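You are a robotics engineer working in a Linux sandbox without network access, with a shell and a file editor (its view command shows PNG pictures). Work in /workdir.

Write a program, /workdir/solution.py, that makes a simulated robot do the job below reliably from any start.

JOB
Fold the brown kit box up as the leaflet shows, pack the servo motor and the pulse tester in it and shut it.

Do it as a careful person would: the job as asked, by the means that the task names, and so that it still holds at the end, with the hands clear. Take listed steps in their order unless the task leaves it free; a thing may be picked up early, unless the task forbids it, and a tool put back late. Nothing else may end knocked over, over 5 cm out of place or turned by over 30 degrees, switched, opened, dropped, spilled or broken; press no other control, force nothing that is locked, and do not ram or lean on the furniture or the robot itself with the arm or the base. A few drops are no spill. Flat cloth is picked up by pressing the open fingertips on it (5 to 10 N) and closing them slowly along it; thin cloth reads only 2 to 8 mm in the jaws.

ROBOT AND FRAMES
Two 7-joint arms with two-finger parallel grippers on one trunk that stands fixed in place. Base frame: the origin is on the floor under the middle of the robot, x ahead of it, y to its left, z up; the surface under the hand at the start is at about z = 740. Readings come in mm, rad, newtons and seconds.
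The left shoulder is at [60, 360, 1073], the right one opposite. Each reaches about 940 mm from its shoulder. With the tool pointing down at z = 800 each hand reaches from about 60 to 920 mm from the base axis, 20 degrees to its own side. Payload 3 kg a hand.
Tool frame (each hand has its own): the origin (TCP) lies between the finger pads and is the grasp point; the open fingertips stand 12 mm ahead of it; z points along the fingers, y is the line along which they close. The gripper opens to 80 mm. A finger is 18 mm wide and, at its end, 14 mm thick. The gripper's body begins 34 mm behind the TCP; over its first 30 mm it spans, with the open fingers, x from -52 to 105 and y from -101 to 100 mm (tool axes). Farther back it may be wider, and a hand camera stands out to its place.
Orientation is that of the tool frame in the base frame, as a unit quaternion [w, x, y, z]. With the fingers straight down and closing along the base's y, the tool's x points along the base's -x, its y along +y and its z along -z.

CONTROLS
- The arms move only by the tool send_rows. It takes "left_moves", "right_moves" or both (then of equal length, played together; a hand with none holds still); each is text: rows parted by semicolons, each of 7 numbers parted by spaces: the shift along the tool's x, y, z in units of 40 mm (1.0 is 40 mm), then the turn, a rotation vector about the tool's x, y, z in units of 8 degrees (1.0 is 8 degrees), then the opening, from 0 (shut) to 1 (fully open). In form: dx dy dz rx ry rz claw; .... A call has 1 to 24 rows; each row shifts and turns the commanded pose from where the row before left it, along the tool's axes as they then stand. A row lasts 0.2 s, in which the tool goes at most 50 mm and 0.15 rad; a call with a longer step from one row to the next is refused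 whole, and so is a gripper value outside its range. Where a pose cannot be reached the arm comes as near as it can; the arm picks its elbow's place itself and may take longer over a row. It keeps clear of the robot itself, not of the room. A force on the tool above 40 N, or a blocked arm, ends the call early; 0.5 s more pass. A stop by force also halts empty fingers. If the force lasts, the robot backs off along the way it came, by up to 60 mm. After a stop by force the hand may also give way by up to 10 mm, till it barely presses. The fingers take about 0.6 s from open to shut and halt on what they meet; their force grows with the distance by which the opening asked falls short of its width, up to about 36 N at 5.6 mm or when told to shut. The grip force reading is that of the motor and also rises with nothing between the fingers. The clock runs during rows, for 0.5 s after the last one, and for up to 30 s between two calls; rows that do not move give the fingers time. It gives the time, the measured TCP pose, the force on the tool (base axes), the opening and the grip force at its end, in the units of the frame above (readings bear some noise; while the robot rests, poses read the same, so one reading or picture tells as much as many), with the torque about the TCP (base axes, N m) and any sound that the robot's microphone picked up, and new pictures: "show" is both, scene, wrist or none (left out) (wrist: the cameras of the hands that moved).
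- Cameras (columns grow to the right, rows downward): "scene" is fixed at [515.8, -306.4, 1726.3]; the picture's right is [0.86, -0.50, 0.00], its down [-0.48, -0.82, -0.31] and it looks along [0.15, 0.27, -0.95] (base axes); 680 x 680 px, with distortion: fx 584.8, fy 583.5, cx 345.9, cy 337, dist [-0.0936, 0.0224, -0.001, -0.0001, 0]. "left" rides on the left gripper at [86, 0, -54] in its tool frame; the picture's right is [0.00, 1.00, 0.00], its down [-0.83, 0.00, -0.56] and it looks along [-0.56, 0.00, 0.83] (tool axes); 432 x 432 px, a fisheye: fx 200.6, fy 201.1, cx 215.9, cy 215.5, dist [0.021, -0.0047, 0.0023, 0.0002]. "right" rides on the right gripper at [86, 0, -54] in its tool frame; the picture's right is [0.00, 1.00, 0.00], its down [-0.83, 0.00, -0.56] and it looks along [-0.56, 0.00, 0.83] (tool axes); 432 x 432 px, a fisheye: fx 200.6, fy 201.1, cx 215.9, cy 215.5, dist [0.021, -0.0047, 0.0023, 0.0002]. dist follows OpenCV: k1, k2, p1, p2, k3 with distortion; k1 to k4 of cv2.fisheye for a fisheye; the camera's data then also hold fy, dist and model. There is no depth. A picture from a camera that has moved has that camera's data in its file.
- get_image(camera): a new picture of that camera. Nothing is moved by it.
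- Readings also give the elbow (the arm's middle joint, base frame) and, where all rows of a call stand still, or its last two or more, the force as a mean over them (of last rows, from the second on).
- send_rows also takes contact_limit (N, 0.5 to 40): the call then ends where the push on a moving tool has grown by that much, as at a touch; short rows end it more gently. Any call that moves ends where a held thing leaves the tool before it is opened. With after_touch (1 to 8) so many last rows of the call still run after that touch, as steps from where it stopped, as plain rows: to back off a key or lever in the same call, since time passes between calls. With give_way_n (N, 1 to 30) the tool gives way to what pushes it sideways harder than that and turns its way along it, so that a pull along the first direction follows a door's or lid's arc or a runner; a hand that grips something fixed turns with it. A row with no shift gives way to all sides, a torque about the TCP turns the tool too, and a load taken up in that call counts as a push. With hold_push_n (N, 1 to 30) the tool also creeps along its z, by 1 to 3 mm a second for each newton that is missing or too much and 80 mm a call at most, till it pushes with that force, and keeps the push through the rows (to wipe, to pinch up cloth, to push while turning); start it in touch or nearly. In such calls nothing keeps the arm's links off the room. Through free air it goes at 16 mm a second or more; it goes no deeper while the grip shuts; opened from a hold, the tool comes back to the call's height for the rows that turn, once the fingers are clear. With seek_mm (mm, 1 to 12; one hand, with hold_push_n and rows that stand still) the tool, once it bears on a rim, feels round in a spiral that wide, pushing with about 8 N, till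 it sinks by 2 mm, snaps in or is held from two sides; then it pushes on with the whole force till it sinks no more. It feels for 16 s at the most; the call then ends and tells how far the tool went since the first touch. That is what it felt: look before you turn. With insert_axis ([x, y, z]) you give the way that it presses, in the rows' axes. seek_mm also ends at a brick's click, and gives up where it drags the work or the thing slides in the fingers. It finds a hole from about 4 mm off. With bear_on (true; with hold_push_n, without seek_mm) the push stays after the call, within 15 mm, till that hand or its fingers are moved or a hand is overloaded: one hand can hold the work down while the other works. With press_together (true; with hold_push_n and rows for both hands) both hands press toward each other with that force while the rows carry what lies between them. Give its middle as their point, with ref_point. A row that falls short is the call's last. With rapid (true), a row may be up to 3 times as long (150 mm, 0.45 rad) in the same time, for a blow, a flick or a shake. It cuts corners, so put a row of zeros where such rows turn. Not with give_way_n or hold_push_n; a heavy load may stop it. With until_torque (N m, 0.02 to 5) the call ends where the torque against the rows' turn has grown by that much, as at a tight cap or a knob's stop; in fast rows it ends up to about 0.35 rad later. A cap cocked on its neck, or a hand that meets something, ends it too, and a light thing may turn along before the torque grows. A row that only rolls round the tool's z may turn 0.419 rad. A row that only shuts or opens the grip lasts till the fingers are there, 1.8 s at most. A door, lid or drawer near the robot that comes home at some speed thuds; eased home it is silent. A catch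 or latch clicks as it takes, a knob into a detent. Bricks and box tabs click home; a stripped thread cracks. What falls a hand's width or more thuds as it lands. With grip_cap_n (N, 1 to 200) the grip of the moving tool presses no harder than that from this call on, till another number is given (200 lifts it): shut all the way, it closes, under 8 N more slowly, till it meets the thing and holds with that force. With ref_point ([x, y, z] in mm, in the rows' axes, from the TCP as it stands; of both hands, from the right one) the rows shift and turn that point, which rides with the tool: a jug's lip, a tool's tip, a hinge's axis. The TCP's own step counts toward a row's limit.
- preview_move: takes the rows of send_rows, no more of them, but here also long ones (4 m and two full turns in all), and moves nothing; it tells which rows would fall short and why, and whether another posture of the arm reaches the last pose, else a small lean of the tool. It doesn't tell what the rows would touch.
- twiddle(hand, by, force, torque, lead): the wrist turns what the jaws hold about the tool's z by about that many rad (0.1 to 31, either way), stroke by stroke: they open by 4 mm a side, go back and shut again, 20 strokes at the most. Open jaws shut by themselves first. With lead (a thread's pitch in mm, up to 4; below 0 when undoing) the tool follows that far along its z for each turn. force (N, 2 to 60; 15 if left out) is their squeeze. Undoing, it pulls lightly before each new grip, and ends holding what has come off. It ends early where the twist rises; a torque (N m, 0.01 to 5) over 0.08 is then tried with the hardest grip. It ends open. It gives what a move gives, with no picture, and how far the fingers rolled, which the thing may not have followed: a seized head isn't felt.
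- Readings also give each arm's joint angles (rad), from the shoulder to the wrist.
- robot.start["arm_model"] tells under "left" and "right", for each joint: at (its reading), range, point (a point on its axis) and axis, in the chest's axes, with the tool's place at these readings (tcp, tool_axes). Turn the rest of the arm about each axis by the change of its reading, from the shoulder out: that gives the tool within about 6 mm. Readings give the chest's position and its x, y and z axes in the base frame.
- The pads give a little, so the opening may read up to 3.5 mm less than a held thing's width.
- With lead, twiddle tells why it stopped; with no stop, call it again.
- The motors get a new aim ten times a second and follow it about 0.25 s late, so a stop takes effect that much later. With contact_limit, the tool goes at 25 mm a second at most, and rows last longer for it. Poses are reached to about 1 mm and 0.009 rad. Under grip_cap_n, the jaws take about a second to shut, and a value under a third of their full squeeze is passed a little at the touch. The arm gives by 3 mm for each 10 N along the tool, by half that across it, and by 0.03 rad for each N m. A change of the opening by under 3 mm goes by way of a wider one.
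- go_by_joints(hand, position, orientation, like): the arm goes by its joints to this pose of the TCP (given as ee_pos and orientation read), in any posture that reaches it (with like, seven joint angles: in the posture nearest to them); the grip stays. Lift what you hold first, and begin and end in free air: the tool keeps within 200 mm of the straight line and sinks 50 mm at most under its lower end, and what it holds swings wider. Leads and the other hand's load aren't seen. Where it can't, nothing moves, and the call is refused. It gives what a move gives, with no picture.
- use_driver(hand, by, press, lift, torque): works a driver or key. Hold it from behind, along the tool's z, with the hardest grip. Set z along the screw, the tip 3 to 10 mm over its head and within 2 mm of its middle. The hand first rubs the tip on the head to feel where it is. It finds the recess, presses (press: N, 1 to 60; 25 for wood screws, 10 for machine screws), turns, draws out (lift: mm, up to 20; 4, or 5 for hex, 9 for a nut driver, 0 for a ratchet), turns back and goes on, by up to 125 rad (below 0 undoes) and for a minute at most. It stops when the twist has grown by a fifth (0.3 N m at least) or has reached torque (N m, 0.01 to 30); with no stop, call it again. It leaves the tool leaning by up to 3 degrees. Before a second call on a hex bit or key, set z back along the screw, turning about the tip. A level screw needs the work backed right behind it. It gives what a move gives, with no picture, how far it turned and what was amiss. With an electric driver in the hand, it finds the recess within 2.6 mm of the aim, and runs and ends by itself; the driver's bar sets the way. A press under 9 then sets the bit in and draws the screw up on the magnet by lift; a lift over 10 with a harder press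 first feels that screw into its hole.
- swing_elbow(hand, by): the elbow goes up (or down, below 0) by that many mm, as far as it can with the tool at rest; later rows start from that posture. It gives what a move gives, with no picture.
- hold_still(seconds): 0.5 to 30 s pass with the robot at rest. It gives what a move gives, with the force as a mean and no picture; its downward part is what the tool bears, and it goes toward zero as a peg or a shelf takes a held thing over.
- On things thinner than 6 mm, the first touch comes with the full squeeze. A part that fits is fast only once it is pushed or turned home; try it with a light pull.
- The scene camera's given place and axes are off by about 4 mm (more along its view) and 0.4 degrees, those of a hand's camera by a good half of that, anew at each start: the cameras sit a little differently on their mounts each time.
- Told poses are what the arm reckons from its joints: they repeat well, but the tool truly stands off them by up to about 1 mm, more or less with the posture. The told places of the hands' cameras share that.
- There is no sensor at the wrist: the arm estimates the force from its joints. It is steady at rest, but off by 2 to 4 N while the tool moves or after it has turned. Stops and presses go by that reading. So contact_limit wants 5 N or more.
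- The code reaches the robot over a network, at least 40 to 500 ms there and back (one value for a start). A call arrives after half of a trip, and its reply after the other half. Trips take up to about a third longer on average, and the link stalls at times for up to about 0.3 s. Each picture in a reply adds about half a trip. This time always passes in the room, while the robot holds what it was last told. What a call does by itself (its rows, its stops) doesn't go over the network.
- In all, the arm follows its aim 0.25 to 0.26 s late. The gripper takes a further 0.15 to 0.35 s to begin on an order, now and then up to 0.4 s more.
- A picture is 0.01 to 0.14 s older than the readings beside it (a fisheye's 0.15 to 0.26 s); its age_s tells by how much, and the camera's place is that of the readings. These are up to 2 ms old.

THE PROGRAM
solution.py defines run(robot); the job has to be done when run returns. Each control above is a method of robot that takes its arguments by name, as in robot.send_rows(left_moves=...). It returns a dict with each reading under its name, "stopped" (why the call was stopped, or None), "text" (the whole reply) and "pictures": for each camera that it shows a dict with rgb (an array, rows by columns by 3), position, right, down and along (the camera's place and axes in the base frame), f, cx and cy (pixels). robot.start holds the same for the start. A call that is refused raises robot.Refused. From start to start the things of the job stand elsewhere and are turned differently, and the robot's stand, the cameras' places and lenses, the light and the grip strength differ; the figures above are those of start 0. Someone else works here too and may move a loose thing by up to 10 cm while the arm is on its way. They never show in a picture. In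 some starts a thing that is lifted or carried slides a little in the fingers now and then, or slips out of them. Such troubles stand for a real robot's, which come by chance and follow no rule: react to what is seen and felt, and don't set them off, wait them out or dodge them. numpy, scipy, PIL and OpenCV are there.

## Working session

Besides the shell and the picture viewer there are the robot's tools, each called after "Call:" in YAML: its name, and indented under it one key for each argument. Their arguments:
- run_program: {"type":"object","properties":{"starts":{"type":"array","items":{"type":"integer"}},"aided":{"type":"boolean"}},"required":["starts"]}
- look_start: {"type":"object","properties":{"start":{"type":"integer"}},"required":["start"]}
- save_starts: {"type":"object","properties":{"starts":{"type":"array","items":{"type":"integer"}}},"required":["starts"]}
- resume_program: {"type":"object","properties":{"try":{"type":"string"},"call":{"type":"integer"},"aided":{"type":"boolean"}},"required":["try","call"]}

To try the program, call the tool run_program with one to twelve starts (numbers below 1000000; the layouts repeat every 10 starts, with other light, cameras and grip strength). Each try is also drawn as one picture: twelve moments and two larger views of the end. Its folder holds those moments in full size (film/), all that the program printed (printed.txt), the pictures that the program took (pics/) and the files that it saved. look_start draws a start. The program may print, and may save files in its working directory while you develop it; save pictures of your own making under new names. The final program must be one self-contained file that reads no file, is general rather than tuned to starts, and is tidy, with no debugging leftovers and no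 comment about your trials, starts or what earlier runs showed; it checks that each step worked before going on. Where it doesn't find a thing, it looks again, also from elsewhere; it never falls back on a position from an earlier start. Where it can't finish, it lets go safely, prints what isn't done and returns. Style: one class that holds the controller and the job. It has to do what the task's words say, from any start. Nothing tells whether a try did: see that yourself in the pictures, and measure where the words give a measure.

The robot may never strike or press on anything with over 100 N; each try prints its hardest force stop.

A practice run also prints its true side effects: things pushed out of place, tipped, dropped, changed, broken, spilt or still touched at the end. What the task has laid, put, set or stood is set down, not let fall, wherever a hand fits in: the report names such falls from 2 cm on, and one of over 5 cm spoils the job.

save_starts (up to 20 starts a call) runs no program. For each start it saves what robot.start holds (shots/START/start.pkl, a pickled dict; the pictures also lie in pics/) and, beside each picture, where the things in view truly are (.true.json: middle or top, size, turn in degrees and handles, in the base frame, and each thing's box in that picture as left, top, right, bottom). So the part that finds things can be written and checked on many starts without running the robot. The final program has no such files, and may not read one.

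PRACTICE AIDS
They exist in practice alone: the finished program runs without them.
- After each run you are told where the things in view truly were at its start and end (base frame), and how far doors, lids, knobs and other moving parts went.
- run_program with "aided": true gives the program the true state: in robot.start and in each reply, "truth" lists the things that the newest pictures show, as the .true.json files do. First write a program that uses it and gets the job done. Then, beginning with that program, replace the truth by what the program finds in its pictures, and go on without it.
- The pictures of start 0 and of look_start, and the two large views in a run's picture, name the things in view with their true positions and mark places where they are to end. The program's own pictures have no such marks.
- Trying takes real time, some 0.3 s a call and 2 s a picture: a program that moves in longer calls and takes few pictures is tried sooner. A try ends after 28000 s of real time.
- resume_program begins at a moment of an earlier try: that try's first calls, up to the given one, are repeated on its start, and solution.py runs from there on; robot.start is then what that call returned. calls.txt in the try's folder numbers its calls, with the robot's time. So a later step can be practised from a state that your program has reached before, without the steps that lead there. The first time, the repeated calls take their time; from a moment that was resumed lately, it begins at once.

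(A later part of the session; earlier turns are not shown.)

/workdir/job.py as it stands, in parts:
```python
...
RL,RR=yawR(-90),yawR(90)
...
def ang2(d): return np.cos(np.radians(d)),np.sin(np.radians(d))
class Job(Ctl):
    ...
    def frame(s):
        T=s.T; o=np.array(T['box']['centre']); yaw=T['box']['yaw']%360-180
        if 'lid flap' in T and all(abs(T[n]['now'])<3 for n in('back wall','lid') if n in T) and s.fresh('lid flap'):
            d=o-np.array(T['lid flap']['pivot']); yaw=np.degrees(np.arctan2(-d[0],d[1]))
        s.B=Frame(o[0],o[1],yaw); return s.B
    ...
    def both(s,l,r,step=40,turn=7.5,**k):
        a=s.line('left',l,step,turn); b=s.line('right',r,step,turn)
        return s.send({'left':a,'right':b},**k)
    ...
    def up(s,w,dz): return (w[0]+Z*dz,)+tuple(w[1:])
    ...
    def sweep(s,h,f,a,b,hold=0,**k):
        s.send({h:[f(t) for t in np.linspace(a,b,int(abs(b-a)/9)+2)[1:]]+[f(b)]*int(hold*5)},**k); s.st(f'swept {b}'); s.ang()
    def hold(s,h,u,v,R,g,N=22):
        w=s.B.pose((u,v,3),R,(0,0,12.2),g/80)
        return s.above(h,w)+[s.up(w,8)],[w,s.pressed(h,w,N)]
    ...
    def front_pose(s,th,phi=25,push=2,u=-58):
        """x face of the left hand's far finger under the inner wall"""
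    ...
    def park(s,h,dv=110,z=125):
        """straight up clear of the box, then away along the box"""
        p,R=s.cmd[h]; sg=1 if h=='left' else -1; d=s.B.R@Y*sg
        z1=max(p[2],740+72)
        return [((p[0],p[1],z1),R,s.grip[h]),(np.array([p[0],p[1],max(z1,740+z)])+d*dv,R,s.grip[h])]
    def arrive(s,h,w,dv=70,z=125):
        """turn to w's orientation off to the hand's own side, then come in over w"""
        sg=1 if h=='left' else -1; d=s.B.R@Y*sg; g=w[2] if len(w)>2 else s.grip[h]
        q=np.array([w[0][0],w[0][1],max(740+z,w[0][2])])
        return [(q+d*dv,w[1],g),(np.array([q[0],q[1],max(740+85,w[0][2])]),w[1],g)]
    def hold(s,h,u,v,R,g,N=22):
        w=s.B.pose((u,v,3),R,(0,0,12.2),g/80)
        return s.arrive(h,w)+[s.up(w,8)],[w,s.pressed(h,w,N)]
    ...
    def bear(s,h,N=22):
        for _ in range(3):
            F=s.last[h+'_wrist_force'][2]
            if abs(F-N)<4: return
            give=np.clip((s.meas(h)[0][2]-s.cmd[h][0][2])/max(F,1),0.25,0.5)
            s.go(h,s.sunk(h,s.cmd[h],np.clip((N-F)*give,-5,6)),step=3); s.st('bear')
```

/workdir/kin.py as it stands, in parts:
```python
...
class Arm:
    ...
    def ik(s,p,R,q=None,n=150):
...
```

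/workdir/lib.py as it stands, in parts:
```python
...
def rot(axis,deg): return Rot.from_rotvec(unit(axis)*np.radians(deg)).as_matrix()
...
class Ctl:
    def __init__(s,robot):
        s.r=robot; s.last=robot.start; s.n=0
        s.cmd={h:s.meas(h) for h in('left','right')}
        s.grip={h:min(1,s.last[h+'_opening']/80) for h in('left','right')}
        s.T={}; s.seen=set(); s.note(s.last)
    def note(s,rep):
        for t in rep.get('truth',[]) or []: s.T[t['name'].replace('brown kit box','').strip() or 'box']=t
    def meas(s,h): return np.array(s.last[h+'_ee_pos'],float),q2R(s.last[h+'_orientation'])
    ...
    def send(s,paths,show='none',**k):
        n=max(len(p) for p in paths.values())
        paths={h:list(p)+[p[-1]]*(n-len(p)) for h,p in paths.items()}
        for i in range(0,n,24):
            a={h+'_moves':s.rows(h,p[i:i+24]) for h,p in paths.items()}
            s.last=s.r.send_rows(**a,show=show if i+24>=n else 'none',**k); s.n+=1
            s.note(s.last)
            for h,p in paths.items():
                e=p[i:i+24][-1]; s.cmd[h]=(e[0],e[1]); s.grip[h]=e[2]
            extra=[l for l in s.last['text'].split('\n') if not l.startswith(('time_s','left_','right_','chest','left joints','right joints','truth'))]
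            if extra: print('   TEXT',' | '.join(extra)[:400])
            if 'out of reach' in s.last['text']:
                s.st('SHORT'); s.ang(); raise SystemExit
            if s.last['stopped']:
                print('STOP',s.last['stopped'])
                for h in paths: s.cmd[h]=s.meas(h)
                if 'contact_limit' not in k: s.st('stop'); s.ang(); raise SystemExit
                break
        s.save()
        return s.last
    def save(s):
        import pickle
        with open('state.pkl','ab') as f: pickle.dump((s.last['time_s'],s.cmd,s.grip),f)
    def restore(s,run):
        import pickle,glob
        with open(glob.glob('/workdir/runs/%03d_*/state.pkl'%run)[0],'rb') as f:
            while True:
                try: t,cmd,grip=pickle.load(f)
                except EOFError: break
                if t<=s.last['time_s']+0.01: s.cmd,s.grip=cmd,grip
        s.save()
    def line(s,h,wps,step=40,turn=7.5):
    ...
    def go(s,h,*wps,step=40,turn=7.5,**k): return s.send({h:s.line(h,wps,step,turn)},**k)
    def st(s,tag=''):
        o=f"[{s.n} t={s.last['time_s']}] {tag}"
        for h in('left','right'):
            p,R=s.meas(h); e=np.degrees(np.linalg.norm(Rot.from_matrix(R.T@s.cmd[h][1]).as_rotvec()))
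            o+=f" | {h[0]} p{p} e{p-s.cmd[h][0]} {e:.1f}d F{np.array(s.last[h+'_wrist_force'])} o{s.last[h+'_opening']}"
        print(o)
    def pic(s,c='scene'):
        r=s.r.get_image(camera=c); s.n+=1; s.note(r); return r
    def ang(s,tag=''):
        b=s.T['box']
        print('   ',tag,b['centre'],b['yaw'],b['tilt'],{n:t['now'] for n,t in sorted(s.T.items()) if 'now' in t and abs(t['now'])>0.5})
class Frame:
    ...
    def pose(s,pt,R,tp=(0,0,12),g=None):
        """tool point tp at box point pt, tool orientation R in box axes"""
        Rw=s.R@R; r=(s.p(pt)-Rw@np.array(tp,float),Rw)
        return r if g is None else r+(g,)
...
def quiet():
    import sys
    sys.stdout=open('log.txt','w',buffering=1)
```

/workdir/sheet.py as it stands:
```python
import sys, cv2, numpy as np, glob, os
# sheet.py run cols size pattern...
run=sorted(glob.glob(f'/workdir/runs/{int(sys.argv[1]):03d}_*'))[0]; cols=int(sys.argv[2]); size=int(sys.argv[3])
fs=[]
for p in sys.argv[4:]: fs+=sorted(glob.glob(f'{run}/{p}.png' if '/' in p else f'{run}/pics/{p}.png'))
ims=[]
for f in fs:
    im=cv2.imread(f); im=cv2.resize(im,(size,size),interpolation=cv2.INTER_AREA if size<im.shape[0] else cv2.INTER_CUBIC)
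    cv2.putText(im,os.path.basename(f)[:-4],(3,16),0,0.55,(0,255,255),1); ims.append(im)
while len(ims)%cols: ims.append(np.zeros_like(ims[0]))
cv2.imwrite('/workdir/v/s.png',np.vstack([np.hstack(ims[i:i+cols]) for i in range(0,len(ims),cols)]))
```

Call:
resume_program:
  try: "runs/013_start0"
  call: 13
  aided: true

```text
start 0: the program ran to its end; ended at 63 s after 10 calls; force stops 1, the hardest at 40 N; side effects: kit box inner is still touched; kit box right back ear is still touched; picture: runs/016_start0/film.png
truly, at the start (base frame, mm): brown kit box middle [680.0, -113.0, 741.0], turned 177.0 degrees; servo motor middle [675.0, 140.0, 750.0], turned 103.0 degrees; brown kit box inside top [680.0, -115.0, 743.0], turned 177.0 degrees; pulse tester middle [881.0, 118.0, 750.0], turned -160.0 degrees; brown kit box right back ear middle [569.0, -218.0, 741.0], turned to 0.0 degrees (shut 90.0, open 0.0); brown kit box right lid wing middle [574.0, -328.0, 741.0], turned to 0.0 degrees (shut 90.0, open 0.0); brown kit box lid middle [670.0, -329.0, 741.0], turned to 0.0 degrees (shut 90.0, open 0.0); brown kit box back wall middle [675.0, -224.0, 741.0], turned to -0.0 degrees (shut 90.0, open 0.0); brown kit box right side middle [574.0, -108.0, 741.0], turned to 0.0 degrees (shut 90.0, open 0.0); brown kit box lid flap middle [666.0, -430.0, 741.0], turned to 0.0 degrees (shut 90.0, open 0.0); brown kit box left lid wing middle [765.0, -336.0, 741.0], turned to 0.0 degrees (shut 90.0, open 0.0); brown kit box left back ear middle [780.0, -228.0, 741.0], turned to 0.0 degrees (shut 90.0, open 0.0); clogged carbon filter middle [660.0, 310.0, 754.0], turned -99.0 degrees; brown kit box right front ear middle [579.0, 4.0, 741.0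], turned to -0.0 degrees (shut 90.0, open 0.0); brown kit box left side middle [785.0, -118.0, 741.0], turned to 0.0 degrees (shut 90.0, open 0.0); brown kit box front wall middle [685.0, -2.0, 741.0], turned to -0.0 degrees (shut 90.0, open 0.0)
truly, at the end (base frame, mm): brown kit box middle [599.0, -104.0, 741.0], turned -173.0 degrees; servo motor middle [675.0, 140.0, 750.0], turned 103.0 degrees; brown kit box inside top [599.0, -105.0, 743.0], turned -173.0 degrees; pulse tester middle [881.0, 118.0, 750.0], turned -160.0 degrees; brown kit box front wall middle [585.0, 6.0, 742.0], turned to 0.0 degrees (shut 90.0, open 0.0); brown kit box right back ear middle [539.0, -222.0, 764.0], turned to 8.0 degrees (shut 90.0, open 0.0); brown kit box wall top middle [582.0, 34.0, 742.0], turned to -0.2 degrees (shut 90.0, open 0.0); brown kit box inner wall middle [579.0, 60.0, 742.0], turned to 0.2 degrees (shut 90.0, open 0.0); brown kit box right front ear middle [506.0, -2.0, 766.0], turned to -6.4 degrees (shut 90.0, open 0.0); brown kit box left front ear middle [672.0, 19.0, 765.0], turned to -0.9 degrees (shut 90.0, open 0.0); brown kit box right side middle [522.0, -113.0, 765.0], turned to 100.5 degrees (shut 90.0, open 0.0); brown kit box right lid wing middle [530.0, -333.0, 741.0], turned to 0.0 degrees (shut 90.0, open 0.0); brown kit box back wall middle [612.0, -214.0, 741.0], turned to 0.0 degrees (shut 90.0, open 0.0); brown kit box left side middle [685.0, -93.0, 765.0], turned to 77.4 degrees (shut 90.0, open 0.0); brown kit box lid middle [625.0, -318.0, 741.0], turned to -0.0 degrees (shut 90.0, open 0.0); brown kit box left back ear middle [699.0, -202.0, 765.0], turned to -0.8 degrees (shut 90.0, open 0.0)
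truly, parts that move: brown kit box right back ear turns from 90 (shut) to 0 (open) degrees: 0 at the start, -19.5 to 9.2 on the way, 8 at the end; brown kit box right lid wing turns from 90 (shut) to 0 (open) degrees: 0 at the start, 0 to 0 on the way, 0 at the end; brown kit box lid turns from 90 (shut) to 0 (open) degrees: 0 at the start, -0.1 to 0.1 on the way, -0 at the end; brown kit box back wall turns from 90 (shut) to 0 (open) degrees: -0 at the start, -0.1 to 0.1 on the way, 0 at the end; brown kit box right side turns from 90 (shut) to 0 (open) degrees: 0 at the start, 0 to 143.3 on the way, 100.5 at the end; brown kit box lid flap turns from 90 (shut) to 0 (open) degrees: 0 at the start, 0 to 0 on the way, -0 at the end; brown kit box left lid wing turns from 90 (shut) to 0 (open) degrees: 0 at the start, 0 to 0 on the way, 0 at the end; brown kit box left back ear turns from 90 (shut) to 0 (open) degrees: 0 at the start, -14.3 to 0.1 on the way, -0.8 at the end
```

```bash
cd /workdir; cat runs/016*/log.txt | sed 's/ e\[[^]]*\]//g' | cut -c1-330; tail -1 runs/016*/calls.txt; ls runs/016*/pics/*.png
```

```text
[3 t=44.1] ready | l p[585.  -16.2 755.3] 0.1d F[1.  6.4 8.7] o79.8 | r p[ 477.2 -173.2  751.6] 0.2d F[ 3.1 -1.8  0.5] o79.8
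[4 t=45.7] bear | l p[584.9 -16.2 755.2] 0.4d F[ 1.4  6.4 19.3] o79.8 | r p[ 477.1 -173.3  751.9] 0.1d F[ 2.6 -1.1 -0.7] o79.8
     [578.0, -113.0, 741.0] 179.0 0 {'left back ear': -0.8, 'left front ear': -0.9, 'left side': 77.8}
[5 t=48.8] swept 90 | l p[585.8 -16.3 755.1] 0.9d F[ 4.   5.  18.1] o79.8 | r p[ 524.9 -174.1  805.4] 0.4d F[-2.4 -1.7  1.4] o79.9
     [581.0, -113.0, 741.0] -180.0 0 {'left back ear': -0.8, 'left front ear': -0.9, 'left side': 77.8, 'right side': 82.9}
[6 t=53.1] swept 152 | l p[585.7 -16.3 755.1] 0.7d F[ 4.7  5.  17.9] o79.8 | r p[ 557.3 -174.5  790.4] 0.5d F[-1.9 -1.9 12.4] o79.5
     [581.0, -113.0, 741.0] -180.0 0 {'left back ear': -0.8, 'left front ear': -0.9, 'left side': 77.8, 'right back ear': -19.5, 'right front ear': -19.5, 'right side': 143.3}
[7 t=56.5] swept 70 | l p[585.7 -16.3 755.1] 0.7d F[ 4.1  5.2 18.6] o79.8 | r p[ 514.6 -174.3  803.4] 0.1d F[ 3.4 -1.7  0.2] o79.8
     [581.0, -113.0, 741.0] -180.0 0 {'left back ear': -0.8, 'left front ear': -0.9, 'left side': 77.8, 'right back ear': -6.4, 'right front ear': -6.4, 'right side': 79.6}
[8 t=57.9] off | l p[585.7 -16.3 755.1] 0.8d F[ 4.7  5.  17.6] o79.8 | r p[ 506.2 -174.3  863.1] 0.1d F[ 3.3 -1.6 -1.1] o79.8
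     [581.0, -113.0, 741.0] -180.0 0 {'left back ear': -0.8, 'left front ear': -0.9, 'left side': 77.8, 'right back ear': -6.4, 'right front ear': -6.4, 'right side': 79.6}
   TEXT stops so far: 1, the hardest at 40 N | stopped in row 9 (left hand): the force on the tool passed its limit at 40 N (the readings are from after the stop); the commanded pose is now the measured one
STOP stopped in row 9 (left hand): the force on the tool passed its limit at 40 N (the readings are from after the stop); the commanded pose is now the measured one
[10 t=62.8] stop | l p[588.2 -12.1 756. ] 1.6d F[1.  5.6 0.2] o79.8 | r p[ 498.3 -224.1  771.6] 0.0d F[ 2.6 -2.9 -1.1] o43.7
     [598.0, -104.0, 742.0] -173.0 0 {'left back ear': -0.8, 'left front ear': -0.9, 'left side': 77.4, 'right back ear': 9.2, 'right front ear': -6.4, 'right side': 101.4}
23 62.8 s send_rows
runs/016_start0/pics/027_right.png
runs/016_start0/pics/027_scene.png
```

```bash
cd /workdir; cat >> job.py <<'E'
    def ear(s,h,su,sv,gap=20,lam=18):
        a=sv*Y; n=-su*X; o=np.array([su*83.5,sv*83,13.])
        def P(pa,pn,psi,g,dz=0):
            """leading lower edge of the inner finger, middle at (pa, pn)"""
            c,si=ang2(psi); d=c*a+si*n; t=-si*a+c*n
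            cl,sl=ang2(lam); zt=-cl*Z+sl*t; xt=-cl*t-sl*Z; yt=np.cross(zt,xt)
            return s.B.pose(o+pa*a+pn*n+dz*Z,np.column_stack([xt,yt,zt]),(-9,np.sign(yt@d)*(g/2+7),12.2),g/80)
        def arc(b):
            c,si=ang2(b); return P(44*c+1.5*si,44*si-1.5*c,max(b,8),50)
        w=P(44,-22,8,50)
        s.go(h,*s.park(h,30,90),*s.arrive(h,w,30,100),s.up(w,20),w)
        s.send({h:s.line(h,[arc(0)],12)+[arc(b) for b in np.linspace(0,90,12)[1:]]}); s.st('90'); s.ang()
        s.go(h,P(-29,36,90,42),*[P(-29,gap+7.5,90,gap)]*3,step=12); s.st('pinched'); s.ang()
        s.go(h,P(-29,36,90,44),P(-29,36,90,44),P(0,42,90,50,4),P(10,42,90,50,60),step=20); s.st('ear'); s.ang()
E
cat > solution.py <<'E'
import sys
sys.path.insert(0,'/workdir')
from job import *
def run(robot):
    quiet()
    c=Job(robot); c.restore(16); c.E=36
    c.frame()
    c.ear('right',-1,-1); c.ear('right',1,-1); c.pic('right'); c.ang()
    c.frame()
    a,b=c.hold('right',0,-58,RR,80)
    w=c.B.pose((40,170,110),RL,g=1)
    c.both(c.park('left'),c.park('right',40))
    c.both([w],a); c.go('right',*b,step=6,show='both'); c.st('held'); c.bear('right'); c.ang()
    c.frame()
    c.ear('left',1,1); c.ear('left',-1,1); c.pic('left'); c.ang()
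E
sed -i "s/            o+=f\" | {h\[0\]} p{p} e{p-s.cmd\[h\]\[0\]} {e:.1f}d/            o+=f\" | {h[0]} p{p} e{np.linalg.norm(p-s.cmd[h][0]):.1f} {e:.1f}d/" lib.py
python3 - <<'E'
s=open('/workdir/lib.py').read()
s=s.replace("""print('   ',tag,b['centre'],b['yaw'],b['tilt'],{n:t['now'] for n,t in sorted(s.T.items()) if 'now' in t and abs(t['now'])>0.5})""",
"""ab=lambda n:''.join(w[0] for w in n.split()).replace('r','N',n.startswith('right')).replace('l','F',n.startswith('left'))
        print('   ',tag,b['centre'],b['yaw'],b['tilt'],' '.join(f"{ab(n)}={t['now']}" for n,t in sorted(s.T.items()) if 'now' in t and abs(t['now'])>1))""")
open('/workdir/lib.py','w').write(s)
E
```

```text
(no output)
```

Call:
resume_program:
  try: "runs/016_start0"
  call: 21
  aided: true

```text
start 0: the program ran to its end; ended at 72 s after 5 calls; force stops 0; side effects: kit box is still touched; kit box roll is still touched; kit box inner is still touched; picture: runs/017_start0/film.png
truly, at the start (base frame, mm): brown kit box middle [680.0, -113.0, 741.0], turned 177.0 degrees; servo motor middle [675.0, 140.0, 750.0], turned 103.0 degrees; brown kit box inside top [680.0, -115.0, 743.0], turned 177.0 degrees; pulse tester middle [881.0, 118.0, 750.0], turned -160.0 degrees; brown kit box right back ear middle [569.0, -218.0, 741.0], turned to 0.0 degrees (shut 90.0, open 0.0); brown kit box right lid wing middle [574.0, -328.0, 741.0], turned to 0.0 degrees (shut 90.0, open 0.0); brown kit box lid middle [670.0, -329.0, 741.0], turned to 0.0 degrees (shut 90.0, open 0.0); brown kit box back wall middle [675.0, -224.0, 741.0], turned to -0.0 degrees (shut 90.0, open 0.0); brown kit box right side middle [574.0, -108.0, 741.0], turned to 0.0 degrees (shut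 90.0, open 0.0); brown kit box lid flap middle [666.0, -430.0, 741.0], turned to 0.0 degrees (shut 90.0, open 0.0); brown kit box left lid wing middle [765.0, -336.0, 741.0], turned to 0.0 degrees (shut 90.0, open 0.0); brown kit box left back ear middle [780.0, -228.0, 741.0], turned to 0.0 degrees (shut 90.0, open 0.0); clogged carbon filter middle [660.0, 310.0, 754.0], turned -99.0 degrees; brown kit box right front ear middle [579.0, 4.0, 741.0], turned to -0.0 degrees (shut 90.0, open 0.0); brown kit box left side middle [785.0, -118.0, 741.0], turned to 0.0 degrees (shut 90.0, open 0.0); brown kit box front wall middle [685.0, -2.0, 741.0], turned to -0.0 degrees (shut 90.0, open 0.0)
truly, at the end (base frame, mm): brown kit box middle [581.0, -113.0, 741.0], turned -180.0 degrees; servo motor middle [675.0, 140.0, 750.0], turned 103.0 degrees; brown kit box inside top [581.0, -115.0, 743.0], turned -180.0 degrees; pulse tester middle [881.0, 118.0, 750.0], turned -160.0 degrees; brown kit box front wall middle [580.0, -3.0, 741.0], turned to -0.0 degrees (shut 90.0, open 0.0); brown kit box wall top middle [580.0, 25.0, 741.0], turned to -0.2 degrees (shut 90.0, open 0.0); brown kit box right back ear middle [520.0, -201.0, 771.0], turned to 80.4 degrees (shut 90.0, open 0.0); brown kit box inner wall middle [580.0, 52.0, 741.0], turned to 0.2 degrees (shut 90.0, open 0.0); brown kit box left front ear middle [667.0, -1.0, 765.0], turned to -0.9 degrees (shut 90.0, open 0.0); brown kit box right front ear middle [490.0, -1.0, 764.0], turned to -6.4 degrees (shut 90.0, open 0.0); brown kit box back wall middle [581.0, -224.0, 742.0], turned to 0.0 degrees (shut 90.0, open 0.0); brown kit box right side middle [494.0, -113.0, 765.0], turned to 77.4 degrees (shut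 90.0, open 0.0); brown kit box left side middle [667.0, -113.0, 765.0], turned to 77.8 degrees (shut 90.0, open 0.0); brown kit box right lid wing middle [485.0, -333.0, 742.0], turned to 0.0 degrees (shut 90.0, open 0.0); brown kit box lid middle [581.0, -330.0, 742.0], turned to -0.0 degrees (shut 90.0, open 0.0); brown kit box left back ear middle [668.0, -223.0, 765.0], turned to -0.8 degrees (shut 90.0, open 0.0)
truly, parts that move: brown kit box right back ear turns from 90 (shut) to 0 (open) degrees: 0 at the start, -19.5 to 150.4 on the way, 80.4 at the end; brown kit box right lid wing turns from 90 (shut) to 0 (open) degrees: 0 at the start, 0 to 0 on the way, 0 at the end; brown kit box lid turns from 90 (shut) to 0 (open) degrees: 0 at the start, -0.1 to 0 on the way, -0 at the end; brown kit box back wall turns from 90 (shut) to 0 (open) degrees: -0 at the start, -0 to 0.1 on the way, 0 at the end; brown kit box right side turns from 90 (shut) to 0 (open) degrees: 0 at the start, 0 to 143.3 on the way, 77.4 at the end; brown kit box lid flap turns from 90 (shut) to 0 (open) degrees: 0 at the start, 0 to 0 on the way, -0 at the end; brown kit box left lid wing turns from 90 (shut) to 0 (open) degrees: 0 at the start, 0 to 0 on the way, 0 at the end; brown kit box left back ear turns from 90 (shut) to 0 (open) degrees: 0 at the start, -14.3 to 0.1 on the way, -0.8 at the end
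```

```bash
cd /workdir; cat runs/017*/log.txt | cut -c1-330; tail -1 runs/017*/calls.txt; ls runs/017*/pics/*.png
```

```text
[2 t=65.7] 90 | l p[585.4 -16.3 755.3] e10.8 0.6d F[ 4.3  3.6 18.7] o79.8 | r p[ 509.1 -210.4  761.5] e0.8 0.2d F[ 4.  -2.6 -1.5] o49.8
     [581.0, -113.0, 741.0] -180.0 0 Fs=77.8 Nbe=89.7 Nfe=-6.4 Ns=79.4
[3 t=67.9] pinched | l p[585.3 -16.3 755.3] e10.7 0.6d F[ 4.2  4.6 18.7] o79.8 | r p[ 507.5 -178.8  761.7] e0.7 0.4d F[ 2.4 -3.1 -2.4] o20.2
     [581.0, -113.0, 741.0] -180.0 0 Fs=77.8 Nbe=150.4 Nfe=-6.4 Ns=89.6
[4 t=70.4] ear | l p[585.3 -16.3 755.3] e10.7 0.5d F[ 3.1  4.8 19. ] o79.8 | r p[ 505.  -217.8  820. ] e3.1 0.8d F[ 4.6 -1.2 -1.4] o49.8
     [581.0, -113.0, 741.0] -180.0 0 Fs=77.8 Nbe=80.4 Nfe=-6.4 Ns=77.4
   TEXT right hand out of reach, approached as far as the arm can: row 2 (row 2: joint 5, 6 at its end (1 is at the shoulder); short by 32.0 mm and 0.017 rad)
[5 t=71.7] SHORT | l p[585.3 -16.3 755.3] e10.7 0.5d F[ 3.2  4.7 18.7] o79.8 | r p[ 505.1 -217.7  819.9] e206.5 82.4d F[ 4.4 -1.1 -1.2] o49.8
     [581.0, -113.0, 741.0] -180.0 0 Fs=77.8 Nbe=80.4 Nfe=-6.4 Ns=77.4
26 71.7 s send_rowsls: cannot access 'runs/017*/pics/*.png': No such file or directory
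```

```bash
cd /workdir; python3 - <<'E'
s=open('/workdir/lib.py').read()
s=s.replace("""o{s.last[h+'_opening']}\"""","""o{s.last[h+'_opening']:.0f} q{' '.join('%.1f'%a for a in s.last[h+'_joint angles'])}\"""")
s=s.replace("""        for h in('left','right'):
            p,R=s.meas(h); e=np""","""        for h in s.moved:
            p,R=s.meas(h); e=np""")
s=s.replace("s.T={}; s.seen=set();","s.T={}; s.moved=('left','right');")
s=s.replace("        n=max(len(p) for p in paths.values())\n","        n=max(len(p) for p in paths.values()); s.moved=tuple(paths)\n")
open('/workdir/lib.py','w').write(s)
E
grep -l . runs/016*/pics/027_right.json; python3 - <<'E'
import sys; sys.path.insert(0,'/workdir')
from kin import *
from job import *
np.set_printoptions(precision=2)
r=Arm('right'); B=Frame(581,-113,0)
class Fake(Job):
    def __init__(s): s.B=B; s.cmd={'right':B.pose((-75,-62,110),rot(Y,-25)@RR)}; s.grip={'right':1}; s.q=r.ik(*s.cmd['right'])[0]
    def send(s,paths,**k):
        for p,R,g in paths['right']:
            s.q,e,a=r.ik(p,R,s.q); s.cmd['right']=(p,R)
        print(s.q,round(e,1),round(a,1))
    def st(s,t=''): pass
    def ang(s): pass
f=Fake(); print(f.q); f.ear('right',-1,-1); f.ear('right',1,-1)
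E
```

```text
runs/016_start0/pics/027_right.json
[ 0.24  0.19  0.02  2.52 -1.48  0.11  0.14]
[-0.02  0.46  0.2   2.42 -2.09  0.1   2.08] 0.0 0.0
[ 0.    0.76  0.13  1.87 -2.68 -0.53  1.26] 0.0 0.0
[ 0.07  0.77  0.12  1.85 -2.67 -0.52  1.32] 0.0 0.0
[-0.1   0.64  0.26  1.91 -2.86 -0.58  1.44] 4.6 1.2
[ 0.47  1.56 -1.48  0.52 -1.7  -0.58  0.12] 208.3 71.3
[ 0.06  1.17  0.1   1.   -2.86 -0.58  1.52] 85.5 21.9
[ 0.11  1.2   0.1   0.94 -2.86 -0.58  1.57] 89.8 23.0
[ 0.04  1.04  0.1   1.06 -2.86 -0.58  1.53] 101.5 26.0
```

```bash
cd /workdir; cat >> job.py <<'E'
    def elbow(s,h,z=1170):
        by=z-s.last[h+'_elbow'][2]
        if by<-25:
            s.last=s.r.swing_elbow(hand=h,by=float(by)); s.n+=1; s.moved=(h,); s.note(s.last); s.st('elbow'); print('   ',s.last[h+'_elbow']); s.save()
E
cat > solution.py <<'E'
import sys
sys.path.insert(0,'/workdir')
from job import *
def run(robot):
    quiet()
    c=Job(robot); c.restore(16); c.E=36
    c.frame(); c.st()
    c.go('right',*c.park('right',30)); c.st(); c.elbow('right')
    c.ear('right',-1,-1); c.ear('right',1,-1); c.pic('right'); c.ang(); print(c.last['right_elbow'])
    c.frame()
    a,b=c.hold('right',0,-58,RR,80)
    w=c.B.pose((40,170,110),RL,g=1)
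    c.both(c.park('left'),c.park('right',40)); c.elbow('left')
    c.both([w],a); c.go('right',*b,step=6,show='both'); c.st('held'); c.bear('right'); c.ang()
    c.frame()
    c.ear('left',1,1); c.ear('left',-1,1); c.pic('left'); c.ang()
E
```

```text
(no output)
```

Call:
resume_program:
  try: "runs/016_start0"
  call: 21
  aided: true

```text
start 0: the program ran to its end; ended at 126 s after 25 calls; force stops 0; side effects: kit box is still touched; kit box right side is still touched; picture: runs/018_start0/film.png
truly, at the start (base frame, mm): brown kit box middle [680.0, -113.0, 741.0], turned 177.0 degrees; servo motor middle [675.0, 140.0, 750.0], turned 103.0 degrees; brown kit box inside top [680.0, -115.0, 743.0], turned 177.0 degrees; pulse tester middle [881.0, 118.0, 750.0], turned -160.0 degrees; brown kit box right back ear middle [569.0, -218.0, 741.0], turned to 0.0 degrees (shut 90.0, open 0.0); brown kit box right lid wing middle [574.0, -328.0, 741.0], turned to 0.0 degrees (shut 90.0, open 0.0); brown kit box lid middle [670.0, -329.0, 741.0], turned to 0.0 degrees (shut 90.0, open 0.0); brown kit box back wall middle [675.0, -224.0, 741.0], turned to -0.0 degrees (shut 90.0, open 0.0); brown kit box right side middle [574.0, -108.0, 741.0], turned to 0.0 degrees (shut 90.0, open 0.0); brown kit box lid flap middle [666.0, -430.0, 741.0], turned to 0.0 degrees (shut 90.0, open 0.0); brown kit box left lid wing middle [765.0, -336.0, 741.0], turned to 0.0 degrees (shut 90.0, open 0.0); brown kit box left back ear middle [780.0, -228.0, 741.0], turned to 0.0 degrees (shut 90.0, open 0.0); clogged carbon filter middle [660.0, 310.0, 754.0], turned -99.0 degrees; brown kit box right front ear middle [579.0, 4.0, 741.0], turned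 to -0.0 degrees (shut 90.0, open 0.0); brown kit box left side middle [785.0, -118.0, 741.0], turned to 0.0 degrees (shut 90.0, open 0.0); brown kit box front wall middle [685.0, -2.0, 741.0], turned to -0.0 degrees (shut 90.0, open 0.0)
truly, at the end (base frame, mm): brown kit box middle [580.0, -113.0, 741.0], turned -180.0 degrees; servo motor middle [675.0, 140.0, 750.0], turned 103.0 degrees; brown kit box inside top [580.0, -115.0, 743.0], turned -180.0 degrees; pulse tester middle [881.0, 118.0, 750.0], turned -160.0 degrees; brown kit box back wall middle [580.0, -224.0, 741.0], turned to 0.3 degrees (shut 90.0, open 0.0); brown kit box right front ear middle [525.0, -26.0, 768.0], turned to 81.8 degrees (shut 90.0, open 0.0); brown kit box right back ear middle [523.0, -201.0, 767.0], turned to 80.1 degrees (shut 90.0, open 0.0); brown kit box left back ear middle [640.0, -201.0, 770.0], turned to 80.1 degrees (shut 90.0, open 0.0); brown kit box right side middle [497.0, -113.0, 766.0], turned to 85.8 degrees (shut 90.0, open 0.0); brown kit box left side middle [666.0, -113.0, 765.0], turned to 78.2 degrees (shut 90.0, open 0.0); brown kit box front wall middle [580.0, -2.0, 742.0], turned to 0.0 degrees (shut 90.0, open 0.0); brown kit box wall top middle [580.0, 25.0, 742.0], turned to -0.2 degrees (shut 90.0, open 0.0); brown kit box inner wall middle [580.0, 52.0, 742.0], turned to 0.3 degrees (shut 90.0, open 0.0); brown kit box left front ear middle [638.0, -25.0, 771.0], turned to 80.2 degrees (shut 90.0, open 0.0); brown kit box lid middle [580.0, -329.0, 742.0], turned to -0.3 degrees (shut 90.0, open 0.0); brown kit box right lid wing middle [485.0, -333.0, 742.0], turned to 0.0 degrees (shut 90.0, open 0.0)
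truly, parts that move: brown kit box right back ear turns from 90 (shut) to 0 (open) degrees: 0 at the start, -6.4 to 150.7 on the way, 80.1 at the end; brown kit box right lid wing turns from 90 (shut) to 0 (open) degrees: 0 at the start, 0 to 0 on the way, 0 at the end; brown kit box lid turns from 90 (shut) to 0 (open) degrees: 0 at the start, -0.3 to 0 on the way, -0.3 at the end; brown kit box back wall turns from 90 (shut) to 0 (open) degrees: -0 at the start, -0 to 0.3 on the way, 0.3 at the end; brown kit box right side turns from 90 (shut) to 0 (open) degrees: 0 at the start, 0 to 89.4 on the way, 85.8 at the end; brown kit box lid flap turns from 90 (shut) to 0 (open) degrees: 0 at the start, 0 to 0 on the way, 0 at the end; brown kit box left lid wing turns from 90 (shut) to 0 (open) degrees: 0 at the start, 0 to 0 on the way, 0 at the end; brown kit box left back ear turns from 90 (shut) to 0 (open) degrees: 0 at the start, -0.8 to 150.4 on the way, 80.1 at the end
```

```bash
cd /workdir; cat runs/018*/log.txt | cut -c1-330; tail -1 runs/018*/calls.txt; ls runs/018*/pics/*.png
```

```text
[0 t=57.9]  | l p[585.5 -16.3 755.3] e10.8 0.7d F[ 4.7  5.  17.6] o80 q0.2 0.9 0.4 1.8 -0.6 0.7 -2.2 | r p[ 506.2 -174.2  863.2] e0.6 0.1d F[ 3.3 -1.6 -1.1] o80 q0.1 0.2 0.2 2.5 -1.4 0.1 0.1
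[1 t=59.4]  | r p[ 506.9 -204.   864.7] e0.4 0.2d F[ 2.7 -2.5 -0.3] o80 q0.0 0.2 0.1 2.5 -1.5 0.1 0.1
[2 t=62.8] elbow | r p[ 506.4 -204.7  864.7] e0.9 0.2d F[ 2.9 -2.7 -2.1] o80 q-1.2 1.2 1.5 2.6 -1.9 1.1 -0.1
    [233.0, -613.9, 1184.0]
[4 t=70.7] 90 | r p[ 508.8 -209.8  761.9] e0.7 0.3d F[ 3.4 -2.8 -0.8] o50 q-1.2 1.4 1.2 2.3 -1.5 0.9 -0.5
     [581.0, -113.0, 741.0] -180.0 0 Fs=77.8 Nbe=90.7 Nfe=-6.4 Ns=79.5
[5 t=72.8] pinched | r p[ 507.6 -178.9  761.9] e0.6 0.1d F[ 1.6 -4.1 -1.2] o20 q-1.1 1.4 1.2 2.3 -1.6 0.9 -0.5
     [580.0, -113.0, 741.0] -180.0 0 Fs=77.8 Nbe=150.7 Nfe=-6.4 Ns=89.4
[6 t=75.2] ear | r p[ 507.  -218.4  822.2] e0.6 0.1d F[ 3.  -2.3 -3.3] o50 q-1.3 1.3 1.3 2.4 -1.4 0.9 -0.6
     [580.0, -113.0, 741.0] -180.0 0 Fs=77.8 Nbe=80.2 Nfe=-6.4 Ns=77.6
[8 t=83.0] 90 | r p[ 652.  -208.9  761.6] e1.1 0.2d F[ 3.9 -2.9 -2.1] o50 q-0.9 1.4 1.2 1.9 -1.3 0.9 -0.8
     [580.0, -113.0, 741.0] -180.0 0 Fbe=90.5 Fs=74.7 Nbe=80.2 Nfe=-6.4 Ns=77.6
[9 t=85.1] pinched | r p[ 654.2 -179.1  762. ] e0.4 0.2d F[ 5.7 -3.2 -0.6] o20 q-0.8 1.4 1.2 1.9 -1.3 0.9 -0.7
     [580.0, -113.0, 741.0] -180.0 0 Fbe=150.4 Fs=88.7 Nbe=80.2 Nfe=-6.4 Ns=77.6
[10 t=87.6] ear | r p[ 653.7 -218.   821.6] e0.9 0.1d F[ 4.3 -1.7 -2.3] o50 q-1.0 1.3 1.3 1.9 -1.2 1.0 -0.8
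     [580.0, -113.0, 741.0] -180.0 0 Fbe=80.2 Fs=75.4 Nbe=80.2 Nfe=-6.4 Ns=77.6
     [580.0, -113.0, 741.0] -180.0 0 Fbe=80.2 Fs=75.4 Nbe=80.2 Nfe=-6.4 Ns=77.6
[301.9, -572.0, 1131.1]
[13 t=92.7] elbow | l p[582.6  95.4 865.4] e0.6 0.1d F[ 1.9  5.9 -0.3] o80 q-0.7 1.2 1.4 2.0 -1.3 1.2 -2.0
    [340.0, 492.8, 1174.9]
[15 t=97.8] held | r p[ 579.5 -170.2  755.4] e4.4 0.2d F[ 2.3 -1.8  8.6] o80 q-0.8 1.2 1.1 2.1 -1.4 1.0 -0.4
[16 t=99.7] bear | r p[ 579.4 -170.2  755.2] e10.4 0.3d F[ 5.4 -3.2 21.8] o80 q-0.8 1.2 1.1 2.1 -1.4 1.0 -0.4
     [580.0, -113.0, 741.0] -180.0 0 Fbe=80.1 Fs=75.4 Nbe=80.1 Nfe=-6.4 Ns=77.6
[18 t=108.0] 90 | l p[650.7 -17.1 762.1] e1.3 0.1d F[3.8 4.4 1.8] o50 q-0.3 1.3 1.0 1.6 -1.1 0.8 -0.6
     [580.0, -113.0, 741.0] -180.0 0 Fbe=80.1 Ffe=90.3 Fs=72.4 Nbe=80.1 Nfe=-6.4 Ns=77.6
[19 t=110.2] pinched | l p[653.9 -47.8 763.5] e2.2 0.1d F[5.7 5.3 2.1] o20 q-0.3 1.4 1.1 1.5 -1.1 0.8 -0.6
     [580.0, -113.0, 741.0] -180.0 0 Fbe=80.1 Ffe=151.5 Fs=87.8 Nbe=80.1 Nfe=-6.4 Ns=77.6
[20 t=112.5] ear | l p[653.1  -8.4 822.8] e1.3 0.1d F[ 2.7  1.5 -0.7] o50 q-0.4 1.3 1.1 1.6 -1.1 0.9 -0.6
     [580.0, -113.0, 741.0] -180.0 0 Fbe=80.1 Ffe=80.3 Fs=79.2 Nbe=80.1 Nfe=-6.4 Ns=77.6
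[22 t=120.5] 90 | l p[508.2 -18.  762.6] e2.0 0.3d F[3.7 3.7 1.1] o50 q-0.4 1.1 1.0 2.0 -1.3 0.5 -0.2
     [580.0, -113.0, 741.0] -180.0 0 Fbe=80.1 Ffe=80.2 Fs=78.3 Nbe=80.1 Nfe=93.0 Ns=77.6
[23 t=122.7] pinched | l p[504.9 -48.8 762.3] e3.0 0.2d F[-0.5  5.5  1.4] o20 q-0.3 1.1 1.0 2.0 -1.3 0.6 -0.2
     [580.0, -113.0, 741.0] -180.0 0 Fbe=80.1 Ffe=80.2 Fs=78.3 Nbe=80.1 Nfe=152.6 Ns=85.9
[24 t=125.0] ear | l p[505.5  -9.  823. ] e2.0 0.3d F[ 2.4  2.9 -0.4] o50 q-0.5 1.0 1.1 2.1 -1.2 0.6 -0.3
     [580.0, -113.0, 741.0] -180.0 0 Fbe=80.1 Ffe=80.2 Fs=78.2 Nbe=80.1 Nfe=81.9 Ns=85.8
     [580.0, -113.0, 741.0] -180.0 0 Fbe=80.1 Ffe=80.2 Fs=78.2 Nbe=80.1 Nfe=81.8 Ns=85.8
46 125.5 s get_image
runs/018_start0/pics/047_right.png
runs/018_start0/pics/053_right.png
runs/018_start0/pics/053_scene.png
runs/018_start0/pics/067_left.png
```

```bash
cd /workdir; cat > solution.py <<'E'
import sys
sys.path.insert(0,'/workdir')
from job import *
def run(robot):
    quiet()
    c=Job(robot); c.restore(18); c.E=36
    c.frame()
    w=c.front_pose(0,push=-10)
    c.go('left',*c.park('left',60),*c.arrive('left',w,10),c.up(w,30)); c.go('left',w,step=10,show='both'); c.st('ready'); c.ang()
    for a,b in((0,20),(20,45),(45,70),(70,100),(100,130),(130,170)):
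        c.sweep('left',c.front_pose,a,b,show='both' if b in(100,170) else 'none')
    c.sweep('left',c.front_pose,170,100)
    c.sweep('left',c.front_pose,100,50,show='both')
E
```

```text
(no output)
```

Call:
resume_program:
  try: "runs/018_start0"
  call: 46
  aided: true

```text
start 0: the program ran to its end; ended at 147 s after 10 calls; force stops 0; side effects: kit box is still touched; kit box right side is still touched; picture: runs/019_start0/film.png
truly, at the start (base frame, mm): brown kit box middle [680.0, -113.0, 741.0], turned 177.0 degrees; servo motor middle [675.0, 140.0, 750.0], turned 103.0 degrees; brown kit box inside top [680.0, -115.0, 743.0], turned 177.0 degrees; pulse tester middle [881.0, 118.0, 750.0], turned -160.0 degrees; brown kit box right back ear middle [569.0, -218.0, 741.0], turned to 0.0 degrees (shut 90.0, open 0.0); brown kit box right lid wing middle [574.0, -328.0, 741.0], turned to 0.0 degrees (shut 90.0, open 0.0); brown kit box lid middle [670.0, -329.0, 741.0], turned to 0.0 degrees (shut 90.0, open 0.0); brown kit box back wall middle [675.0, -224.0, 741.0], turned to -0.0 degrees (shut 90.0, open 0.0); brown kit box right side middle [574.0, -108.0, 741.0], turned to 0.0 degrees (shut 90.0, open 0.0); brown kit box lid flap middle [666.0, -430.0, 741.0], turned to 0.0 degrees (shut 90.0, open 0.0); brown kit box left lid wing middle [765.0, -336.0, 741.0], turned to 0.0 degrees (shut 90.0, open 0.0); brown kit box left back ear middle [780.0, -228.0, 741.0], turned to 0.0 degrees (shut 90.0, open 0.0); clogged carbon filter middle [660.0, 310.0, 754.0], turned -99.0 degrees; brown kit box right front ear middle [579.0, 4.0, 741.0], turned to -0.0 degrees (shut 90.0, open 0.0); brown kit box left side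 middle [785.0, -118.0, 741.0], turned to 0.0 degrees (shut 90.0, open 0.0); brown kit box front wall middle [685.0, -2.0, 741.0], turned to -0.0 degrees (shut 90.0, open 0.0)
truly, at the end (base frame, mm): brown kit box middle [580.0, -113.0, 741.0], turned -180.0 degrees; servo motor middle [675.0, 140.0, 750.0], turned 103.0 degrees; brown kit box inside top [580.0, -115.0, 743.0], turned -180.0 degrees; pulse tester middle [881.0, 118.0, 750.0], turned -160.0 degrees; brown kit box back wall middle [580.0, -224.0, 741.0], turned to 0.3 degrees (shut 90.0, open 0.0); brown kit box right back ear middle [523.0, -201.0, 767.0], turned to 80.1 degrees (shut 90.0, open 0.0); brown kit box left back ear middle [640.0, -201.0, 770.0], turned to 80.1 degrees (shut 90.0, open 0.0); brown kit box right front ear middle [525.0, -27.0, 768.0], turned to 83.6 degrees (shut 90.0, open 0.0); brown kit box right side middle [496.0, -113.0, 766.0], turned to 85.5 degrees (shut 90.0, open 0.0); brown kit box left side middle [666.0, -113.0, 765.0], turned to 78.3 degrees (shut 90.0, open 0.0); brown kit box inner wall middle [580.0, 5.0, 809.0], turned to 5.0 degrees (shut 90.0, open 0.0); brown kit box wall top middle [580.0, 4.0, 782.0], turned to 34.4 degrees (shut 90.0, open 0.0); brown kit box front wall middle [580.0, -11.0, 760.0], turned to 50.5 degrees (shut 90.0, open 0.0); brown kit box left front ear middle [638.0, -25.0, 771.0], turned to 80.2 degrees (shut 90.0, open 0.0); brown kit box lid middle [580.0, -329.0, 742.0], turned to -0.3 degrees (shut 90.0, open 0.0); brown kit box right lid wing middle [485.0, -333.0, 742.0], turned to 0.0 degrees (shut 90.0, open 0.0)
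truly, parts that move: brown kit box right back ear turns from 90 (shut) to 0 (open) degrees: 0 at the start, -6.4 to 150.7 on the way, 80.1 at the end; brown kit box right lid wing turns from 90 (shut) to 0 (open) degrees: 0 at the start, 0 to 0 on the way, 0 at the end; brown kit box lid turns from 90 (shut) to 0 (open) degrees: 0 at the start, -0.3 to 0 on the way, -0.3 at the end; brown kit box back wall turns from 90 (shut) to 0 (open) degrees: -0 at the start, -0 to 0.3 on the way, 0.3 at the end; brown kit box right side turns from 90 (shut) to 0 (open) degrees: 0 at the start, 0 to 89.4 on the way, 85.5 at the end; brown kit box lid flap turns from 90 (shut) to 0 (open) degrees: 0 at the start, 0 to 0 on the way, 0 at the end; brown kit box left lid wing turns from 90 (shut) to 0 (open) degrees: 0 at the start, 0 to 0 on the way, 0 at the end; brown kit box left back ear turns from 90 (shut) to 0 (open) degrees: 0 at the start, -0.8 to 150.4 on the way, 80.1 at the end
```

```bash
cd /workdir; cat runs/019*/log.txt | cut -c1-330; tail -1 runs/019*/calls.txt; ls runs/019*/pics/*.png; python3 sheet.py 19 4 380 '*'
```

```text
[2 t=130.1] ready | l p[474.9  88.6 729.9] e2.5 0.5d F[2.9 3.9 1.8] o80 q-0.7 1.1 0.9 2.3 -1.5 0.3 -0.3
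     [580.0, -113.0, 741.0] -180.0 0 Fbe=80.1 Ffe=80.2 Fs=78.2 Nbe=80.1 Nfe=81.8 Ns=85.6
[3 t=132.0] swept 20 | l p[473.9  76.6 770.2] e2.5 0.7d F[ 0.2 12.8  2.7] o79 q-0.7 1.0 1.0 2.3 -1.4 0.4 -0.3
     [580.0, -113.0, 741.0] -180.0 0 fw=5.8 iw=13.3 Fbe=80.1 Ffe=80.2 Fs=78.2 Nbe=80.1 Nfe=81.8 Ns=85.5 wt=13.8
[4 t=133.6] swept 45 | l p[474.5  51.4 807.7] e1.1 0.4d F[4.  8.1 1.8] o80 q-0.7 1.0 1.1 2.3 -1.3 0.4 -0.3
     [580.0, -113.0, 741.0] -180.0 0 fw=29.5 iw=13.4 Fbe=80.1 Ffe=80.2 Fs=78.2 Nbe=80.1 Nfe=81.8 Ns=85.5 wt=19.1
[5 t=135.2] swept 70 | l p[473.8  14.6 830.1] e1.8 0.2d F[ 3.2  5.6 -0.3] o80 q-0.6 1.0 1.1 2.3 -1.2 0.5 -0.2
     [580.0, -113.0, 741.0] -180.0 0 fw=64.1 iw=6.5 Fbe=80.1 Ffe=82.1 Fs=77.3 Nbe=80.1 Nfe=85.9 Ns=85.5 wt=12.7
[6 t=136.9] swept 100 | l p[474.2 -29.6 834.6] e1.4 0.3d F[4.2 6.7 1.9] o80 q-0.5 1.0 1.1 2.2 -1.2 0.5 -0.2
     [580.0, -113.0, 741.0] -180.0 0 fw=90.7 iw=9.0 Fbe=80.1 Ffe=93.0 Fs=76.2 Nbe=80.1 Nfe=91.6 Ns=85.4 wt=16.3
[7 t=139.1] swept 130 | l p[474.3 -44.3 824.1] e2.3 0.3d F[1.5 6.  3.3] o80 q-0.5 1.0 1.1 2.2 -1.3 0.5 -0.1
     [580.0, -113.0, 741.0] -180.0 0 fw=90.9 iw=13.7 Fbe=80.1 Ffe=97.8 Fs=77.8 Nbe=80.1 Nfe=95.3 Ns=85.4 wt=37.3
[8 t=141.1] swept 170 | l p[474.4 -53.  808.1] e5.8 1.0d F[ 0.2  7.6 11.9] o79 q-0.4 1.1 1.0 2.1 -1.3 0.4 -0.1
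     [580.0, -113.0, 741.0] -180.0 0 fw=91.0 iw=17.4 Fbe=80.1 Ffe=97.8 Fs=85.0 Nbe=80.1 Nfe=98.3 Ns=85.4 wt=68.3
[9 t=144.0] swept 100 | l p[474.  -29.7 834.7] e1.6 0.2d F[2.7 3.7 0.8] o80 q-0.5 1.0 1.1 2.2 -1.2 0.5 -0.2
     [580.0, -113.0, 741.0] -180.0 0 fw=77.7 iw=6.7 Fbe=80.1 Ffe=97.8 Fs=78.7 Nbe=80.1 Nfe=87.9 Ns=85.5 wt=42.7
[10 t=146.1] swept 50 | l p[473.9  43.8 813.3] e1.7 0.2d F[3.4 4.  0.2] o80 q-0.7 1.0 1.1 2.3 -1.3 0.4 -0.3
     [580.0, -113.0, 741.0] -180.0 0 fw=50.6 iw=5.0 Fbe=80.1 Ffe=80.2 Fs=78.3 Nbe=80.1 Nfe=83.6 Ns=85.5 wt=34.4
56 146.1 s send_rows
runs/019_start0/pics/068_left.png
runs/019_start0/pics/070_left.png
runs/019_start0/pics/070_scene.png
runs/019_start0/pics/074_left.png
runs/019_start0/pics/074_scene.png
runs/019_start0/pics/076_left.png
runs/019_start0/pics/076_scene.png
runs/019_start0/pics/078_left.png
runs/019_start0/pics/078_scene.png
```

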